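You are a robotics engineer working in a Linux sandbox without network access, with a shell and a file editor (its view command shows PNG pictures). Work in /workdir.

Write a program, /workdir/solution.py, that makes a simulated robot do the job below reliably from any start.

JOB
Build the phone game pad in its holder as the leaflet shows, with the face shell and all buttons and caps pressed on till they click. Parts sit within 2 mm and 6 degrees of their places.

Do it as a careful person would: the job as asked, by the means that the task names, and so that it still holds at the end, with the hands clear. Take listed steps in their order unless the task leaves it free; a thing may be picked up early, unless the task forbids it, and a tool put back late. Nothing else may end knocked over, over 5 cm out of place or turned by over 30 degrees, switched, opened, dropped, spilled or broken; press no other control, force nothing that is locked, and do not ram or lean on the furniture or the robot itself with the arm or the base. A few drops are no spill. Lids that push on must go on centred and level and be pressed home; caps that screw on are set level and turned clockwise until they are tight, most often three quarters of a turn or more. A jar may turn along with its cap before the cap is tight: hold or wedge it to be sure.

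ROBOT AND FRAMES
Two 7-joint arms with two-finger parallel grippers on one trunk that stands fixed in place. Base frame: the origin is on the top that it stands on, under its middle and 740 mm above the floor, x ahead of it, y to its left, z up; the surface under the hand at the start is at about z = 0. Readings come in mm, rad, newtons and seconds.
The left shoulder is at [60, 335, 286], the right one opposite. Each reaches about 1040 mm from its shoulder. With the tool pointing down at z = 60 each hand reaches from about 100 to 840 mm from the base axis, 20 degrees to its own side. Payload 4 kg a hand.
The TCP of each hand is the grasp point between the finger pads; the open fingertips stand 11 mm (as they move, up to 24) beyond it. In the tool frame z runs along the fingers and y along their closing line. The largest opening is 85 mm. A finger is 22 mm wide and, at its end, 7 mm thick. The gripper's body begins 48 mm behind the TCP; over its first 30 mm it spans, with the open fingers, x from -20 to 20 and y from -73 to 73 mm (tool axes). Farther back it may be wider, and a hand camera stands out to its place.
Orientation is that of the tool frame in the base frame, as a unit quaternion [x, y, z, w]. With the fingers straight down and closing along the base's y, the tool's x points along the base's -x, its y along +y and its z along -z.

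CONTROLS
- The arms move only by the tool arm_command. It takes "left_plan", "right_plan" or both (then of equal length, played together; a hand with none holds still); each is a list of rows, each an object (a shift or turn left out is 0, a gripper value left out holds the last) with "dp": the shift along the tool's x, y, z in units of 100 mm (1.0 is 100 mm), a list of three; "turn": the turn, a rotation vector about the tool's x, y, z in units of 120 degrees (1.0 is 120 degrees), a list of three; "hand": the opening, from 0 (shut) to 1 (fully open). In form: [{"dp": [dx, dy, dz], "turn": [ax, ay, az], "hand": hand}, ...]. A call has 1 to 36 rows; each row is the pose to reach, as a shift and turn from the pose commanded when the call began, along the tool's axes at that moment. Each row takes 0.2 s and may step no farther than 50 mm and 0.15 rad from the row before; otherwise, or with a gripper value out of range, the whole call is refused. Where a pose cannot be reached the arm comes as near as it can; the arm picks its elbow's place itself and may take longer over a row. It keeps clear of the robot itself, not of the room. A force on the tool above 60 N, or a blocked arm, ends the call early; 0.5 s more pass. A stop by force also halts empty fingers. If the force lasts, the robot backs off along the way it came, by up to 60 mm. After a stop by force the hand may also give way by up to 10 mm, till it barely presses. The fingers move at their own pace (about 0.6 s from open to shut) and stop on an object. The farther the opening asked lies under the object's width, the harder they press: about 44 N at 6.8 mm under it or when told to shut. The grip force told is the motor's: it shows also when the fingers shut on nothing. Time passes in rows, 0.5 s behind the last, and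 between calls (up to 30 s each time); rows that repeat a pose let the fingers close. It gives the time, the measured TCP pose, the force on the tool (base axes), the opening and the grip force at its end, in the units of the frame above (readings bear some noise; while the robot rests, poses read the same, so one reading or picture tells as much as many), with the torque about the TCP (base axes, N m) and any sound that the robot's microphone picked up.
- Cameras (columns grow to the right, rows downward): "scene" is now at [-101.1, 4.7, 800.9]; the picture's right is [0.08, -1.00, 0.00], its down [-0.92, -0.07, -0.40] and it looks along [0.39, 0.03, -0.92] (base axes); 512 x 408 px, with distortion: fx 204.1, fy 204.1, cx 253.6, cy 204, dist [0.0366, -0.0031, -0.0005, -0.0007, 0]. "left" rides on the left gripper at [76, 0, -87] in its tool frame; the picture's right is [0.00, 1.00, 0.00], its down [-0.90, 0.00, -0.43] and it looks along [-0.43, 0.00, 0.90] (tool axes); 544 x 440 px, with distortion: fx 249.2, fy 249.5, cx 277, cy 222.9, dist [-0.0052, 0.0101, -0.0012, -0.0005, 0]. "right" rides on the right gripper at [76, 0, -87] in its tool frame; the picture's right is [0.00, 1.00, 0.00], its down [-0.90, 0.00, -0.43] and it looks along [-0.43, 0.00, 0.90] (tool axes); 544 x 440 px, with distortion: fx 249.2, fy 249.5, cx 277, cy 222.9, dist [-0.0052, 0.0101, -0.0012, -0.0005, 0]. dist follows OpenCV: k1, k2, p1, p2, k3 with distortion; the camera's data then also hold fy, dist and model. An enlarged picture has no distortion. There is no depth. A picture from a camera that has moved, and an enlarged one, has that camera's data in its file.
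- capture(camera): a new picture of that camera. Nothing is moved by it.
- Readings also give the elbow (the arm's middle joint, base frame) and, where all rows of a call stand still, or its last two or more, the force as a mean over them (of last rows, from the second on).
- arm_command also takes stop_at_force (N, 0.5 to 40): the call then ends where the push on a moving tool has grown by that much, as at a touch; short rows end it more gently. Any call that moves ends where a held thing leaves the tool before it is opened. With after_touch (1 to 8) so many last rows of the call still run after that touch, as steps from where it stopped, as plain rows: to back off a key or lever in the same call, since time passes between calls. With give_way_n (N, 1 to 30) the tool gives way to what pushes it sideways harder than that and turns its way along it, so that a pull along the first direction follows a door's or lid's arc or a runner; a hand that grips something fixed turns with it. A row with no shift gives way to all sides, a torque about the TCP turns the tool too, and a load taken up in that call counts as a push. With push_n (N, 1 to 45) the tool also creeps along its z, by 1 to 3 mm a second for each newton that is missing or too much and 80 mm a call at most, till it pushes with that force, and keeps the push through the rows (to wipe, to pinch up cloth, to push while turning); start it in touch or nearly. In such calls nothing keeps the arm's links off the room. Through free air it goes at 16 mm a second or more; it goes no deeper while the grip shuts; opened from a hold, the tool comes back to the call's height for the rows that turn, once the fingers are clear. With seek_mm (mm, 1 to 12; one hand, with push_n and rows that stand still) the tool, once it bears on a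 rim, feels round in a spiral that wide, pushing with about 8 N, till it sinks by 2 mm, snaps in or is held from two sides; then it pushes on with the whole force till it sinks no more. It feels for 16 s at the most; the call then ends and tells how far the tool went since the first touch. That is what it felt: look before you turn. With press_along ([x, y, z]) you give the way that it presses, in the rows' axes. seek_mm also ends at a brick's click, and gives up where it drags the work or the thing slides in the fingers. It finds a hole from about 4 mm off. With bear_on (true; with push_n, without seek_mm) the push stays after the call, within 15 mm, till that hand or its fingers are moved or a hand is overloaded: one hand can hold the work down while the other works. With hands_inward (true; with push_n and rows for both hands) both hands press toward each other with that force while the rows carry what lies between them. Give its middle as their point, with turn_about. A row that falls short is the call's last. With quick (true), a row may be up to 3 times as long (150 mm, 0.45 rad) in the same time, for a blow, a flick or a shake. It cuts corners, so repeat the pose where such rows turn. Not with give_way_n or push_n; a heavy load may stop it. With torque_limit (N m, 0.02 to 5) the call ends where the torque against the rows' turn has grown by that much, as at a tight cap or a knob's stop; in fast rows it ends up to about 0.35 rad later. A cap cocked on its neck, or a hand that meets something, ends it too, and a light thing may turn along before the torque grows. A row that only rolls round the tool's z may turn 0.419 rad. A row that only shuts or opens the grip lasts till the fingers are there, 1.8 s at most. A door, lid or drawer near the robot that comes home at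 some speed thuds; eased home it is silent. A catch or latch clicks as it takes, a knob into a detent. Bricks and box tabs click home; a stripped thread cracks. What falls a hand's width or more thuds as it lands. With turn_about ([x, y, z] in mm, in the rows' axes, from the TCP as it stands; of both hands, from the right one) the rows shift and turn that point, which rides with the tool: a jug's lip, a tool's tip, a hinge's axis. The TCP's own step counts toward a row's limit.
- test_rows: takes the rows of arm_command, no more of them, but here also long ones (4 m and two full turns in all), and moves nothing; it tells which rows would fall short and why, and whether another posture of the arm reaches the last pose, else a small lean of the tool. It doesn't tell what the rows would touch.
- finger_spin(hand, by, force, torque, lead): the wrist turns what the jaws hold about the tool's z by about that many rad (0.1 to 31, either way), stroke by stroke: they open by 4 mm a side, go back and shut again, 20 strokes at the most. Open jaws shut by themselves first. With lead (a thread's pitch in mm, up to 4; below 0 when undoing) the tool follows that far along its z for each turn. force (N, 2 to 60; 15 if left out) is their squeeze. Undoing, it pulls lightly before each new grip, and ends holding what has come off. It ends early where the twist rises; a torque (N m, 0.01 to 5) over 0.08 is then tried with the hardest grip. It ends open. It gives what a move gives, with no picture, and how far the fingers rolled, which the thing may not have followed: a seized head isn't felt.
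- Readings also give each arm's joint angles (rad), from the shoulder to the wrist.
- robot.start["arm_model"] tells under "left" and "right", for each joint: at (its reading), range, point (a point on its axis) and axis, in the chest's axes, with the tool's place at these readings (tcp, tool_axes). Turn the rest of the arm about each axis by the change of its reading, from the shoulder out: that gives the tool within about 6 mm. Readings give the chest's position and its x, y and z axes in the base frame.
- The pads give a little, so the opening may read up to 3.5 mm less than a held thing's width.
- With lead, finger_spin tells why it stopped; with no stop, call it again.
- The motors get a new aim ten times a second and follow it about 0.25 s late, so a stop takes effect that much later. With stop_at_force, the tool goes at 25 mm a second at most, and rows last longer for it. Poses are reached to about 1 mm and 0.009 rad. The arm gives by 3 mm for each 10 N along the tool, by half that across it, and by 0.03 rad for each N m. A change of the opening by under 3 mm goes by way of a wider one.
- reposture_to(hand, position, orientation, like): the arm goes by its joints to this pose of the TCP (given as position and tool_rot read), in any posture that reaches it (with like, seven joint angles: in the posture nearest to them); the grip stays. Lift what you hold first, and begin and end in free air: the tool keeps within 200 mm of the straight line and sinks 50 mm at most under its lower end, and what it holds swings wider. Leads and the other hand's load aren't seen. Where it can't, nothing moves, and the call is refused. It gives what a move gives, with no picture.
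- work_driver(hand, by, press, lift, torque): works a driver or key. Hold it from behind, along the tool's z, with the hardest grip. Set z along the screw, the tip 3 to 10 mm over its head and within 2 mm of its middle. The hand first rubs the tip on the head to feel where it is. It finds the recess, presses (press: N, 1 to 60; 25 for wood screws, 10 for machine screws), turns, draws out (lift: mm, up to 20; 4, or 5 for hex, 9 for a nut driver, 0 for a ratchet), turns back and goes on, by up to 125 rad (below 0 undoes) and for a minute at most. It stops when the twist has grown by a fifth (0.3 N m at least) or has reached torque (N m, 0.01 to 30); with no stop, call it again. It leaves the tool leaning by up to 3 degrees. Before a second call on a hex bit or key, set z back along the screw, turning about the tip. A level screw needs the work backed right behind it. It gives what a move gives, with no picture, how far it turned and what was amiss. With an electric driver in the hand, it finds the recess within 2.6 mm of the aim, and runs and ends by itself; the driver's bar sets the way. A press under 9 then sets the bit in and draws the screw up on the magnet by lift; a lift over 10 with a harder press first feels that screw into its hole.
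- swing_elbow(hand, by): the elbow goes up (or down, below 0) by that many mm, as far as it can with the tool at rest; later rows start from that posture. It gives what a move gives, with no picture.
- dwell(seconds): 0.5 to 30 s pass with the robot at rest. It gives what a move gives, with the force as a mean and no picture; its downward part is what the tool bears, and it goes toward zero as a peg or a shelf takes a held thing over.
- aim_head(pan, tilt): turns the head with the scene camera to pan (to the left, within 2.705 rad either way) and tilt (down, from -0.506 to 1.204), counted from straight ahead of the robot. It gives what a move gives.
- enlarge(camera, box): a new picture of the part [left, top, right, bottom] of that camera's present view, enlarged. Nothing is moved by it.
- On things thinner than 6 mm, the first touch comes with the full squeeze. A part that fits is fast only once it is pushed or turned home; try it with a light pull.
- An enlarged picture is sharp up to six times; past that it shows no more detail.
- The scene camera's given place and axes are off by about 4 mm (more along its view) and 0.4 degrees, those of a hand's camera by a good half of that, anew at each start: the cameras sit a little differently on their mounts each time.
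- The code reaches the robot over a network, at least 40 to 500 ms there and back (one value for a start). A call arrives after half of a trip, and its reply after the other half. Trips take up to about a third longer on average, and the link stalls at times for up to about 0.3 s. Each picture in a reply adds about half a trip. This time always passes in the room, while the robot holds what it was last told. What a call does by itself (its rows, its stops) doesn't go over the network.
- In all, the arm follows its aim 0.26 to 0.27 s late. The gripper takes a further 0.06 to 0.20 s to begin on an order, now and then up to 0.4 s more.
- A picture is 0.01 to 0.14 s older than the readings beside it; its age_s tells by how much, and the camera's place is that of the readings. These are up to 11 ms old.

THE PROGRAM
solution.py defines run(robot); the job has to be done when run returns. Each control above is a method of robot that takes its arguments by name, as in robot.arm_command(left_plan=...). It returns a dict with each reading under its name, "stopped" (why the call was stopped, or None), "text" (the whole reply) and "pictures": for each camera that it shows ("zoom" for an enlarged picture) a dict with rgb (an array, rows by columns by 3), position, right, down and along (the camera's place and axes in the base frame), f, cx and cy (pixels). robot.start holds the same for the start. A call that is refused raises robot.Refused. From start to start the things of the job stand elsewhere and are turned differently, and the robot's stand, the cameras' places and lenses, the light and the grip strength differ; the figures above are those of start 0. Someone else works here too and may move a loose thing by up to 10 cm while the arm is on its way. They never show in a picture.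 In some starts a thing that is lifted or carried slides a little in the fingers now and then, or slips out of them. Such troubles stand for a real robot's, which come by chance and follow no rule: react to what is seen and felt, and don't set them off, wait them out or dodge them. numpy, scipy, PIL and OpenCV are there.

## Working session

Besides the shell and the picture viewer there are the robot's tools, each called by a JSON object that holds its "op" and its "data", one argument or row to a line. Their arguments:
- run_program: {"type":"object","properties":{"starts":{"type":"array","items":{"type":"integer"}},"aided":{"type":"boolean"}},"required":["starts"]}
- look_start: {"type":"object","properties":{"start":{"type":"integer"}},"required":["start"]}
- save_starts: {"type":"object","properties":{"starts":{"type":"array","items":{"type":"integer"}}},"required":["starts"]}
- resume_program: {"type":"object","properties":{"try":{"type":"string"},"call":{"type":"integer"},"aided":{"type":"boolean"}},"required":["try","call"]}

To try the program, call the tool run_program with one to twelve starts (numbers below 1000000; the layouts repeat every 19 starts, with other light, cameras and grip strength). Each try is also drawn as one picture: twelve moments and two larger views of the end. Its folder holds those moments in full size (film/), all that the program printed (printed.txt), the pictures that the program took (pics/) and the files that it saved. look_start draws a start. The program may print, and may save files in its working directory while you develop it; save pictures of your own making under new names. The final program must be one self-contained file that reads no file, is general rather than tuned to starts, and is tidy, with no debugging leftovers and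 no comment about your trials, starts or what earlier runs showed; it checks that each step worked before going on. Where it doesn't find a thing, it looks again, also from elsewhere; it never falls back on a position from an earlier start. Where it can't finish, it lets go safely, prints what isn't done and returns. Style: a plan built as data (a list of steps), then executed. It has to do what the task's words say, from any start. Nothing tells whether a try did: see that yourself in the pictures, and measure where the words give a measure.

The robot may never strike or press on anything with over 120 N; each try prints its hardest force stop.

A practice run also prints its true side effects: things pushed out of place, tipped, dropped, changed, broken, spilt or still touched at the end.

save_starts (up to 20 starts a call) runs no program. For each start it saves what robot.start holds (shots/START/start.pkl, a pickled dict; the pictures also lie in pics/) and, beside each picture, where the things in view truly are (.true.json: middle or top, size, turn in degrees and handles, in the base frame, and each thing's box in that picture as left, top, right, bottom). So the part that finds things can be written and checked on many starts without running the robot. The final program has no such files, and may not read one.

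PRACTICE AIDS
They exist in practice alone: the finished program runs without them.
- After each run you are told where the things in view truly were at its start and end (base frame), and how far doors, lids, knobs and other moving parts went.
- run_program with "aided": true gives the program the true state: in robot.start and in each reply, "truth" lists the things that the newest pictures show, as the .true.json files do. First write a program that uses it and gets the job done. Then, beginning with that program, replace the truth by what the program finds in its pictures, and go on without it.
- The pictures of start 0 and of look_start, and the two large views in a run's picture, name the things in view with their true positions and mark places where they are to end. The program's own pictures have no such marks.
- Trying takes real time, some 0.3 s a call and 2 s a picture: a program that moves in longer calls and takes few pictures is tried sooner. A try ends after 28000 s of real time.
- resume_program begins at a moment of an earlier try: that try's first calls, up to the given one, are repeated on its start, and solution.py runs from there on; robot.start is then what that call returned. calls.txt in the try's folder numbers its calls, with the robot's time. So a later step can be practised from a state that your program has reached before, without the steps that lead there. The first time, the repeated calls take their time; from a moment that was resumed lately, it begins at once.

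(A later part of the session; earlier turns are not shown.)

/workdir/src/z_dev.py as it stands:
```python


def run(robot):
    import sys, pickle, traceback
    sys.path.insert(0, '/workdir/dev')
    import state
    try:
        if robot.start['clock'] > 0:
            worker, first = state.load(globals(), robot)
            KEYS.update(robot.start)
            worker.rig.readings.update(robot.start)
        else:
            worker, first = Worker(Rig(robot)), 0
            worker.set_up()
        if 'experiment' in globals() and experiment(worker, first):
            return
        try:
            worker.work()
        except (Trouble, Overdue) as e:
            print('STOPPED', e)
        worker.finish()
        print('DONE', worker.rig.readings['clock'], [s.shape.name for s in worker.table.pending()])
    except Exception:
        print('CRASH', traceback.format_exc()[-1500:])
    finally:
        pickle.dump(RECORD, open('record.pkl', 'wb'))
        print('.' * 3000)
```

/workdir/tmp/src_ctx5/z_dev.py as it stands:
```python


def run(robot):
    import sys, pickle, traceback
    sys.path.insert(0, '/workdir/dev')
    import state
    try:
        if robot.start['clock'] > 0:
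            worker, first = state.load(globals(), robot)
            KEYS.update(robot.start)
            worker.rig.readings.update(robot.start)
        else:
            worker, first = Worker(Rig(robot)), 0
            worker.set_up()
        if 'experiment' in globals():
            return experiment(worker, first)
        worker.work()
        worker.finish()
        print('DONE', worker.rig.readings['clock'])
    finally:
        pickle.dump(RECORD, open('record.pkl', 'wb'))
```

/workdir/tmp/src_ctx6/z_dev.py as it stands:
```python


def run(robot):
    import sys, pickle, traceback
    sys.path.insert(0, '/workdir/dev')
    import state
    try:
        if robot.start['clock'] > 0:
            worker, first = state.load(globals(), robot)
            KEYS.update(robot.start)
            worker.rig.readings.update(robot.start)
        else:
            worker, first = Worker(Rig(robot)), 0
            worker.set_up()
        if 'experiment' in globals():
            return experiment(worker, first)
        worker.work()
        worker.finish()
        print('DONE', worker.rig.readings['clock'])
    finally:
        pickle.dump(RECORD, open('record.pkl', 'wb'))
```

```bash
cd /workdir && wc -l src/* && cat build.sh
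```

```text
   231 src/a_head.py
   209 src/b_parts.py
   429 src/c_vision.py
   252 src/d_robot.py
   145 src/e_table.py
   295 src/f_plan.py
   532 src/g_work.py
    27 src/z_dev.py
  2120 total
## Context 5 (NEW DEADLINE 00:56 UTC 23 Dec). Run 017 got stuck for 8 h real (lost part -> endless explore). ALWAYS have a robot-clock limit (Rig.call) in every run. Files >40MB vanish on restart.
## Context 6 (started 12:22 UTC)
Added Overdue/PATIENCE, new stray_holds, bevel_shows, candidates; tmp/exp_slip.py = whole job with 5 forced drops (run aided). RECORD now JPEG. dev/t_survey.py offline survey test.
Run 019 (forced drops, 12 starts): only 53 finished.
#!/bin/bash
# build.sh [final | extra.py]: dev/core.py always has the #D lines; solution.py has them (and the dev driver) unless "final"
cd /workdir; cat src/[a-y]_*.py > dev/core.py
if [ "$1" = final ]; then grep -v '#D$' dev/core.py | python3 -c "
import sys,re
s=sys.stdin.read(); s=re.sub(r'\n{4,}','\n\n\n',s); print(s.rstrip())" > solution.py
else cat dev/core.py src/z_dev.py $1 > solution.py; fi
```

```bash
cd /workdir && cat src/a_head.py src/b_parts.py
```

```text
"""Builds the phone game pad in its holder, step by step as the leaflet shows.

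Lengths are in mm and angles in rad; poses are 4 x 4 matrices in the base frame.
A part's frame has its origin in the middle of its underside. In the built pad, x runs
toward the play buttons and y away from the thumb sticks.
"""
import re
from collections import Counter, namedtuple
from copy import copy
from dataclasses import dataclass, field
from functools import lru_cache
from itertools import product

import cv2
import numpy as np
from numpy.lib.stride_tricks import sliding_window_view
from scipy import ndimage
from scipy.spatial import ConvexHull
from scipy.spatial.transform import Rotation

PI = np.pi
DOWN = np.diag([1.0, -1.0, -1.0, 1.0])
np.set_printoptions(suppress=True, precision=2, linewidth=160)  #D
RECORD = []  #D


def log(*words):  #D
    print(' ', *[('%.2f' % w) if isinstance(w, (float, np.floating)) else w for w in words], flush=True)  #D


class Trouble(Exception):
    """Something did not go as it should."""


class Refusal(Trouble):
    """A move or call is not possible; nothing has moved."""


class Slip(Trouble):
    """The held thing has left the fingers."""


class Overdue(Exception):
    """The time allowed for the job has run out."""


# ---------------------------------------------------------------- geometry

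def pose(x=0.0, y=0.0, z=0.0, yaw=0.0):
    c, s = np.cos(yaw), np.sin(yaw)
    return np.array([[c, -s, 0, x], [s, c, 0, y], [0, 0, 1, z], [0, 0, 0, 1.0]])


def twist(v):
    """The pose made of the shift v[:3] and the rotation vector v[3:]."""
    m = np.eye(4)
    m[:3, 3] = v[:3]
    m[:3, :3] = cv2.Rodrigues(np.array(v[3:6], float))[0]
    return m


def lean(angle):
    """The turn about y that tips z toward x."""
    return twist([0, 0, 0, 0, angle, 0])


def untwist(m):
    return np.r_[m[:3, 3], Rotation.from_matrix(m[:3, :3]).as_rotvec()]


def inv(m):
    return np.linalg.inv(m)


def between(a, b, share):
    return a @ twist(share * untwist(inv(a) @ b))


def carry(m, points):
    return np.asarray(points, float) @ m[:3, :3].T + m[:3, 3]


def yaw_of(m):
    return np.arctan2(m[1, 0], m[0, 0])


def tilt_of(m):
    return np.arccos(np.clip(m[2, 2], -1, 1))


def wrap(angle, period=2 * PI):
    return (angle + period / 2) % period - period / 2


def norm(v):
    return np.linalg.norm(v, axis=-1)


def apart(a, b):
    """The level distance of two poses."""
    return norm(a[:2, 3] - b[:2, 3])


def rounded(length, width, radius=0.0, x=0.0, y=0.0):
    """The outline of a rectangle with round corners, anticlockwise."""
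    points = []
    for k, (sx, sy) in enumerate(((1, 1), (-1, 1), (-1, -1), (1, -1))):
        for a in np.linspace(0, PI / 2, 7 if radius > 1.5 else 2) + k * PI / 2:
            points.append((x + sx * (length / 2 - radius) + radius * np.cos(a),
                           y + sy * (width / 2 - radius) + radius * np.sin(a)))
    points = np.array(points)
    return points[norm(points - np.roll(points, 1, 0)) > 1e-6]


def circle(radius, x=0.0, y=0.0, corners=24):
    a = np.arange(corners) * 2 * PI / corners
    return np.c_[x + radius * np.cos(a), y + radius * np.sin(a)]


class Prism:
    """A solid over a convex outline, from one height to another."""

    def __init__(self, outline, low, high):
        self.outline, self.low, self.high = outline, low, high
        side = np.roll(outline, -1, 0) - outline
        out = np.c_[side[:, 1], -side[:, 0], np.zeros(len(side))] / norm(side)[:, None]
        self.normals = np.r_[out, [[0, 0, 1], [0, 0, -1]]]
        self.offsets = np.r_[(out[:, :2] * outline).sum(1), high, -low]
        self.corners = np.array([(*p, z) for z in (low, high) for p in outline])
        self.bounds = self.corners.min(0), self.corners.max(0)

    def at(self, place):
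        """The same solid, moved to a pose."""
        moved = copy(self)
        moved.normals = self.normals @ place[:3, :3].T
        moved.offsets = self.offsets + moved.normals @ place[:3, 3]
        moved.corners = carry(place, self.corners)
        moved.bounds = moved.corners.min(0), moved.corners.max(0)
        return moved

    def distance(self, points):
        """About how far the points lie outside."""
        d = points @ self.normals.T - self.offsets
        side, end = d[..., :-2].max(-1), d[..., -2:].max(-1)
        return np.where((side > 0) & (end > 0), np.hypot(side, end), np.maximum(side, end))

    def hides(self, points, eye, margin=-0.3):
        """Whether the solid, grown by the margin, stands between the points and the eye."""
        depth = self.offsets + margin - points @ self.normals.T
        rate = (eye - points) @ self.normals.T
        t = depth / np.where(np.abs(rate) < 1e-9, 1e-9, rate)
        enter = np.where(rate < -1e-9, t, 0).max(-1)
        leave = np.where(rate >= -1e-9, t, 1).min(-1)
        return enter < leave


def box(x0, x1, y0, y1, z0, z1):
    return Prism(np.array([(x0, y0), (x1, y0), (x1, y1), (x0, y1)], float), z0, z1)


def rod(a, b, radius, beyond=0.0):
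    """A round bar from a to b that reaches a little beyond both."""
    a, b = np.array(a, float), np.array(b, float)
    along = (b - a) / norm(b - a)
    side = np.cross(along, np.eye(3)[np.abs(along).argmin()])
    side /= norm(side)
    place = np.eye(4)
    place[:3] = np.c_[side, np.cross(along, side), along, a]
    return Prism(circle(radius * 1.02, corners=12), -beyond, norm(b - a) + beyond).at(place)


def clearance(points, solids, enough):
    """The least distance of the points from the solids, up to as much as is enough."""
    low, high = points.min(0) - enough, points.max(0) + enough
    near = [s for s in solids if (s.bounds[0] < high).all() and (s.bounds[1] > low).all()]
    return min([enough] + [s.distance(points).min() for s in near])


def grid(*axes):
    return np.stack(np.meshgrid(*axes, indexing='ij'), -1)


def rim(outline, z, facing=0, closed=True, gap=1.5):
    """Sample points along a level edge, as rows of place, direction and two sides from which it is seen.

    Facing 1 marks an edge that is seen only from outside the outline, -1 only from inside.
    """
    ends = np.r_[outline, outline[:1]] if closed else np.asarray(outline, float)
    way = np.r_[0, np.cumsum(norm(np.diff(ends, axis=0)))]
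    count = max(int(way[-1] / gap), 2)
    s = (np.arange(count) + 0.5) * way[-1] / count
    k = np.searchsorted(way, s) - 1
    along = np.c_[(ends[k + 1] - ends[k]) / (way[k + 1] - way[k])[:, None], np.zeros(count)]
    place = np.c_[ends[k], np.full(count, z)] + along * (s - way[k])[:, None]
    side = facing * np.cross(along, [0, 0, 1]) + [0, 0, facing == 0]
    return np.c_[place, along, side, side]


def line(x0, y0, x1, y1, z, facing=0, gap=1.5):
    return rim([(x0, y0), (x1, y1)], z, facing, False, gap)


def mirrored(edge):
    """The edge with its three mirror images about the x and y axes."""
    return np.vstack([edge * np.tile([sx, sy, 1], 4) for sx in (1, -1) for sy in (1, -1)])


class Piece(Prism):
    """A convex piece of a thing in one tint, with sample points on its edges and its faces."""

    def __init__(self, corners, tint, gap):
        hull = ConvexHull(corners)
        planes = hull.equations[np.unique(hull.equations.round(4) + 0, axis=0, return_index=True)[1]]
        self.corners, self.tint, self.normals, self.offsets = corners, tint, planes[:, :3], -planes[:, 3]
        edges = []
        for (face, k), other in np.ndenumerate(hull.neighbors):
            sides, (a, b) = hull.equations[[face, other], :3], corners[np.delete(hull.simplices[face], k)]
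            if other > face and sides[0] @ sides[1] < 0.9999:
                count = round(norm(b - a) / gap)
                edges += [np.r_[a + (b - a) * (n + 0.5) / count, (b - a) / norm(b - a), sides.ravel()] for n in range(count)]
        self.edges = np.reshape(edges, (-1, 12))
        step = 1.5 * gap
        points = grid(*[np.arange(low - 0.37 * step, high + step, step) for low, high in zip(corners.min(0), corners.max(0))])
        points = points.reshape(-1, 3)
        heights = points @ self.normals.T - self.offsets
        near, face = np.nonzero(np.abs(heights) < step / 2)
        points = points[near] - heights[near, face, None] * self.normals[face]
        on_face = (points @ self.normals.T - self.offsets).max(1) < 1e-3
        self.faces = np.c_[points, step ** 2 * self.normals[face]][on_face]


# ---------------------------------------------------------------- the parts

# A tint is a colour against the mat's, in logarithms: brightness, then red and blue less green.
WHITE, SILVER, GREY = (0.48, 0.10, 0.05), (0.31, 0.09, 0.07), (-0.07, 0.09, 0.11)
SLATE, BLACK, GREEN = (-0.40, 0.10, 0.11), (-0.68, 0.11, 0.08), (-0.27, -0.50, -0.27)
ORANGE, BRASS, RED = (-0.05, 0.63, -0.65), (-0.15, 0.32, -0.75), (-0.65, 1.10, 0.0)
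BLUE, GOLD = (0.40, -0.15, 0.15), (0.30, 0.28, -1.25)
NEUTRAL = np.float32([0.10, 0.07])


@dataclass(eq=False)
class Shape:
    """A kind of thing: what it looks like and how the fingers can take it."""
    name: str
    body: Prism                   # a solid that encloses it
    solids: list                  # what stands up from it, hiding edges or barring fingers
    edges: list                   # those that show well when it stands upright
    patches: list                 # tints, each with points that have it; the main one first
    period: float = 2 * PI        # the turn that maps it on itself; 0 if it is round
    spans: tuple = ()             # turns of the hand with the width between the fingers; the best first
    tip: float = 0.0              # the height of the fingertips over its underside in a grip
    rest: float = 0.0             # the height of the stand that it comes on
    even: tuple = ()              # sets of points that look even only if it lies the right way round
    pieces: list = None           # its convex pieces, each as corners and tint
    floor: list = None            # the solids from which the others stand up
    plain: bool = False           # whether only a bevel tells its underside from its top

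    def __post_init__(self):
        self.edges = np.vstack(self.edges)
        self.height, self.radius = self.body.high, norm(self.body.outline).max()
        self.large = bool(self.radius > 50)
        self.pieces = [Piece(corners, tint, max(0.7, self.radius / 20))
                       for corners, tint in self.pieces or [(self.body.corners, self.patches[0][0])]]
        self.floor = [self.body] if self.floor is None else self.floor
        self.points = np.vstack([piece.corners for piece in self.pieces])
        self.middle = (self.points.min(0) + self.points.max(0)) / 2
        self.size, self.area = norm(self.points - self.middle).max(), ConvexHull(self.points).area / 4
        self.overturn = pose(*self.middle) @ DOWN @ pose(*-self.middle)
        self.tumbled = copy(self)     # as it shows from any side
        if not self.large:
            self.tumbled.solids, self.tumbled.edges = self.pieces, np.vstack([piece.edges for piece in self.pieces])


def spots(outline, z):
    return np.c_[outline, np.full(len(outline), z)]


def bevelled(length, width, radius, low, high, bevel):
    """The corners of a rounded block with a bevel round its underside."""
    return np.vstack([spots(rounded(length - 2 * inset, width - 2 * inset, max(radius - inset, 0)), z)
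                      for inset, z in ((bevel, low), (0, low + bevel), (0, high))])


def block(name, length, width, radius, height, bevel, tint, tip, marks=()):
    """A plain part with a bevel round its underside, and maybe coloured marks on its top."""
    body = Prism(rounded(length, width, radius), 0, height)
    gap = np.clip(length / 25, 0.5, 1)
    edges = [rim(body.outline, height, 0, gap=gap), rim(body.outline, bevel, 1, gap=gap)]
    patches = [(tint, spots(body.outline[::2] * 0.5, height))]
    patches += [(mark, spots((outline + (outline.min(0) + outline.max(0)) / 2) / 2, height)) for outline, mark in marks]
    pieces = [(bevelled(length, width, radius, 0, height, bevel), tint)]
    pieces += [(np.r_[spots(outline, height - 0.1), spots(outline, height + 0.05)], mark) for outline, mark in marks]
    return Shape(name, body, [body], edges, patches, 2 * PI if marks else PI * (length > width),
                 ((0, width), (PI / 2, length)), tip, pieces=pieces, plain=not marks)


def holder_shape():
    plate = rounded(200, 110, 7)
    walls = [Prism(rounded(45, 4.7, 0, x, y), 12, 17.6) for x in (-52.7, 52.7) for y in (-32.9, 32.9)]
    walls += [Prism(rounded(4.7, 61, 0, x, 0), 12, 17.6) for x in (-72.9, 72.9)]
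    edges = [rim(plate, 12, -1, gap=4),
             *[mirrored(line(74, 35.3, 31, 35.3, z, facing)) for z, facing in ((17.6, -1), (12, 1))],
             *[mirrored(line(75.25, 0, 75.25, 34, z, facing)) for z, facing in ((17.6, -1), (12, 1))]]
    patches = [(SLATE, spots(rounded(176, 88, 9), 12)), (ORANGE, mirrored(line(35, 33, 70, 33, 17, gap=8))[:, :3])]
    return Shape('holder', Prism(plate, 0, 12), walls, edges, patches, PI)


def lower_shape():
    outline = rounded(139.6, 59.6, 19.8)
    posts = [Prism(circle(3, x, y), 2, 12) for x in (-29, 29) for y in (-22, 22)]
    pins = [Prism(circle(2.1, x, -22), 12, 17.5) for x in (-29, 29)]
    edges = [rim(outline, 10.4, -1, gap=2.5), rim(rounded(140, 60, 20), 0.3, 1, gap=2.5),
             rim(rounded(136, 56, 18), 2, -1, gap=2.5),
             mirrored(line(21.4, 0, 21.4, 14, 2, -1)), mirrored(line(22.9, 0, 22.9, 15, 4.4, -1)),
             mirrored(line(21, 14.4, 12, 14.4, 2, -1)), mirrored(line(22, 15.9, 12, 15.9, 4.4, -1)),
             mirrored(line(50, 12.4, 39, 12.4, 2, -1)), mirrored(line(52, 13.9, 37, 13.9, 4.4, -1)),
             np.vstack([rim(p.outline, 12, 0, gap=1) for p in posts])]
    tops = [spots(np.r_[circle(1, x, 22), circle(2, x, 22)], 12) for x in (-29, 29)]
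    wall = spots(rounded(138, 58, 19), 8.4)
    floor = [Prism(outline, 0, 2.5)] + [rod(a, b, 2) for a, b in zip(wall, np.roll(wall, 1, 0))]
    return Shape('lower shell', Prism(outline, 0, 12), posts + pins, edges, [(GREY, spots(rounded(116, 16, 8), 2))],
                 spans=((0, 60),), tip=2.5, even=tops, pieces=[(Prism(outline, 0, 10.4).corners, GREY)], floor=floor)


def board_shape():
    outline = rounded(135, 55, 18)
    switches = [Prism(rounded(13.5, 5.5, 0, x, y), 1.6, 6.6) for x, y in ((-34, 22.5), (0, 14), (34, 22.5))]
    brackets = [Prism(rounded(19.8, 19.8, 0, x, -12), 1.6, 4.2) for x in (-16.3, 16.3)]
    edges = [rim(outline, 1.5, -1, gap=2.5), rim(outline, 0, 1, gap=2.5),
             *[rim(s.outline, 6.6, 0, gap=1) for s in switches],
             *[rim(circle(2.6, x, -22), 1.6, 0, gap=1) for x in (-29, 29)],
             *[rim(circle(2.4, x, -2), 4, 0, gap=1) for x in (-46, 46)]]
    slab = Prism(outline, 0, 1.6)
    return Shape('circuit board', Prism(outline, 0, 6.6), switches + brackets, edges,
                 [(GREEN, spots(rounded(126, 44, 16), 1.6))], spans=((0, 55),), tip=-1.0, rest=11,
                 pieces=[(slab.corners, GREEN)], floor=[slab])


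def face_shape():
    holes = [rounded(23.2, 7.2, 2.5, -34, 22.4), rounded(23.2, 7.2, 2.5, 34, 22.4), rounded(14.8, 8.8, 4.3, 0, 13.9),
             circle(6, -16.4, -12), circle(6, 16.4, -12), circle(6.4, -45.8, -2)]
    buttons = [(34.4, -2), (46, 9.6), (57.6, -2), (46, -13.6)]
    outline = rounded(140, 60, 20)
    edges = [rim(outline, 16, 0, gap=2.5), *[rim(h, 15.8, 1) for h in holes], *[rim(h, 13.4, -1) for h in holes],
             *[rim(circle(7.1, *b), 16.4) for b in buttons]]
    patches = [(WHITE, spots([(x, 4) for x in range(-30, 21, 5)] + [(x, -25) for x in range(-45, 46, 15)], 16))]
    return Shape('face shell', Prism(outline, 0, 16.4), [], edges, patches, spans=((0, 60),), tip=5.0)


def motor_shape():
    base, clamp = Prism(rounded(12, 24, 0.8), 0, 2.5), Prism(rounded(12, 8, 0.8, 0, -4), 0, 9.7)
    edges = [rim(base.outline, 0.4, 1, gap=0.7), rim(base.outline, 2.2, -1, gap=0.7), rim(clamp.outline, 9.4, gap=0.7)]
    patches = [(BLACK, spots(rounded(7, 4, 1, 0, -4), 9.7)), (BRASS, spots(rounded(4, 2, 0.5, 0, 8), 8))]
    solids = [base, clamp, rod((0, -11, 5.3), (0, 11.3, 5.3), 4.1)]
    pieces = [(base.corners, BLACK), (clamp.corners, BLACK), (rod((0, -11, 5.3), (0, 4, 5.3), 4.1).corners, SILVER),
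              (rod((0, 6, 5.3), (0, 11, 5.3), 4.1).corners, BRASS)]
    return Shape('rumble motor', Prism(base.outline, 0, 9.7), solids, edges, patches,
                 spans=((PI / 2, 12), (0, 24)), tip=4.5, pieces=pieces, floor=[])


def stick_shape():
    cube = Prism(rounded(15.7, 15.7, 0.6), 0, 8)
    edges = [rim(cube.outline, 7.8, gap=0.7), rim(cube.outline, 0.4, 1, gap=0.7), rim(circle(5.5), 8, gap=0.7)]
    patches = [(SILVER, spots(rounded(12.5, 12.5, 0.8), 8)), (ORANGE, spots(circle(3.8, corners=8), 8))]
    solids = [cube, Prism(circle(2), 8, 16)]
    pieces = [(cube.corners, SILVER), (solids[1].corners, WHITE), (Prism(circle(5.5), 7.2, 8.05).corners, ORANGE)]
    return Shape('stick module', Prism(cube.outline, 0, 16), solids, edges, patches, PI / 2, ((0, 16),), 4.0,
                 pieces=pieces, floor=[])


def rubber_shape():
    body = Prism(circle(16.5, corners=48), 0, 5)
    edges = [rim(body.outline, 5, gap=1), rim(body.outline, 0, 1, gap=1), rim(circle(2.7), 5, gap=0.7)]
    return Shape('contact rubber', body, [body], edges, [(BLUE, spots(circle(10, corners=8), 5))],
                 0, ((0, 33),), 1.3, rest=11)


def cap_shape():
    disc = Prism(circle(9, corners=48), 7, 14.6)
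    edges = [rim(disc.outline, 14.2, -1, gap=0.7), rim(disc.outline, 7, 1, gap=0.7)]
    return Shape('thumb cap', Prism(circle(9), 0, 14.6), [disc], edges, [(BLACK, spots(circle(6, corners=8), 14.6))],
                 0, ((0, 18),), 8.5, pieces=[(bevelled(17.9, 17.9, 8.95, 7.5, 14.6, 0.7), BLACK), (Prism(circle(4.5), 0, 8.5).corners, BLACK)])


def cross_shape():
    arms = [Prism(rounded(24.6, 8.1, 1), 9.2, 14.6), Prism(rounded(8.1, 24.6, 1), 9.2, 14.6)]
    edges = np.vstack([rim(arm.outline, z, facing, gap=0.7) for arm in arms for z, facing in ((14.45, -1), (9.2, 1))])
    return Shape('direction cross', Prism(circle(13), 0, 14.6), arms, [edges[np.abs(edges[:, :2]).max(1) > 4.5]],
                 [(BLACK, spots(circle(9, corners=4), 14.6))], PI / 2, ((0, 25), (PI / 4, 22.5)), 9.8,
                 pieces=[(s.corners, BLACK) for s in arms + [Prism(circle(5.6), 0, 9.7)]], floor=[])


HOLDER, LOWER, BOARD, FACE = holder_shape(), lower_shape(), board_shape(), face_shape()
BATTERY = block('battery', 41.7, 27.7, 2, 7.6, 0.5, WHITE, 2.8, [(np.minimum(rounded(41.7, 27.7, 2), (-16.3, 14)), GOLD)])
MOTOR, STICK, RUBBER, CAP, CROSS = motor_shape(), stick_shape(), rubber_shape(), cap_shape(), cross_shape()
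BAR = block('shoulder bar', 22, 6.2, 2.2, 11.6, 0.75, ORANGE, 7.0)
HOME = block('home button', 13.8, 7.8, 3.7, 10.8, 0.85, RED, 6.0)
TEAL = block('teal button', 10, 10, 5, 11.6, 0.9, (0.13, -0.85, 0.03), 7.0)
PURPLE = block('purple button', 10, 10, 5, 11.6, 0.9, (-0.48, 0.54, 0.80), 7.0)
YELLOW = block('yellow button', 10, 10, 5, 11.6, 0.9, GOLD, 7.0)
PINK = block('pink button', 10, 10, 5, 11.6, 0.9, (0.0, 0.52, 0.27), 7.0)


# ---------------------------------------------------------------- the plan

@dataclass(eq=False)
class Step:
    shape: Shape
    onto: Shape
    seat: np.ndarray              # in the frame of the part that it goes onto
    depth: float                  # the height over the seat at which it starts to fit in
    let_go: float = 0.0           # the height over the seat at which the fingers let go of it
    press: float = 0.0            # the force that presses it on, if it has to click


PLAN = [
    Step(LOWER, HOLDER, pose(0, 0, 12), 6),
    Step(BATTERY, LOWER, pose(0, 0, 2), 3),
    Step(MOTOR, LOWER, pose(-44.5, 0, 2.2), 3),
    Step(MOTOR, LOWER, pose(44.5, 0, 2.2), 3),
    Step(BOARD, LOWER, pose(0, 0, 12.5), 6),
    Step(RUBBER, BOARD, pose(-46, -2, 1.6), 3),
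    Step(RUBBER, BOARD, pose(46, -2, 1.6), 3),
    Step(STICK, BOARD, pose(-16.3, -12, 1.9), 3),
    Step(STICK, BOARD, pose(16.3, -12, 1.9), 3),
    Step(FACE, LOWER, pose(0, 0, 10.8), 11, 0.0, 15),
    Step(HOME, FACE, pose(0, 13.9, 9.4), 7, 3.0, 8),
    Step(BAR, FACE, pose(-34, 22.4, 8.8), 7.5, 2.8, 8),
    Step(BAR, FACE, pose(34, 22.4, 8.8), 7.5, 2.8, 8),
    Step(PURPLE, FACE, pose(46, 9.6, 9.3), 7, 2.3, 8),
    Step(TEAL, FACE, pose(34.4, -2, 9.3), 7, 2.3, 8),
    Step(PINK, FACE, pose(46, -13.6, 9.3), 7, 2.3, 8),
    Step(YELLOW, FACE, pose(57.6, -2, 9.3), 7, 2.3, 8),
    Step(CROSS, FACE, pose(-45.8, -2, 9.3), 7, 0.0, 8),
    Step(CAP, FACE, pose(-16.35, -12, 13.0), 7, 0.0, 8),
    Step(CAP, FACE, pose(16.35, -12, 13.0), 7, 0.0, 8),
]
```

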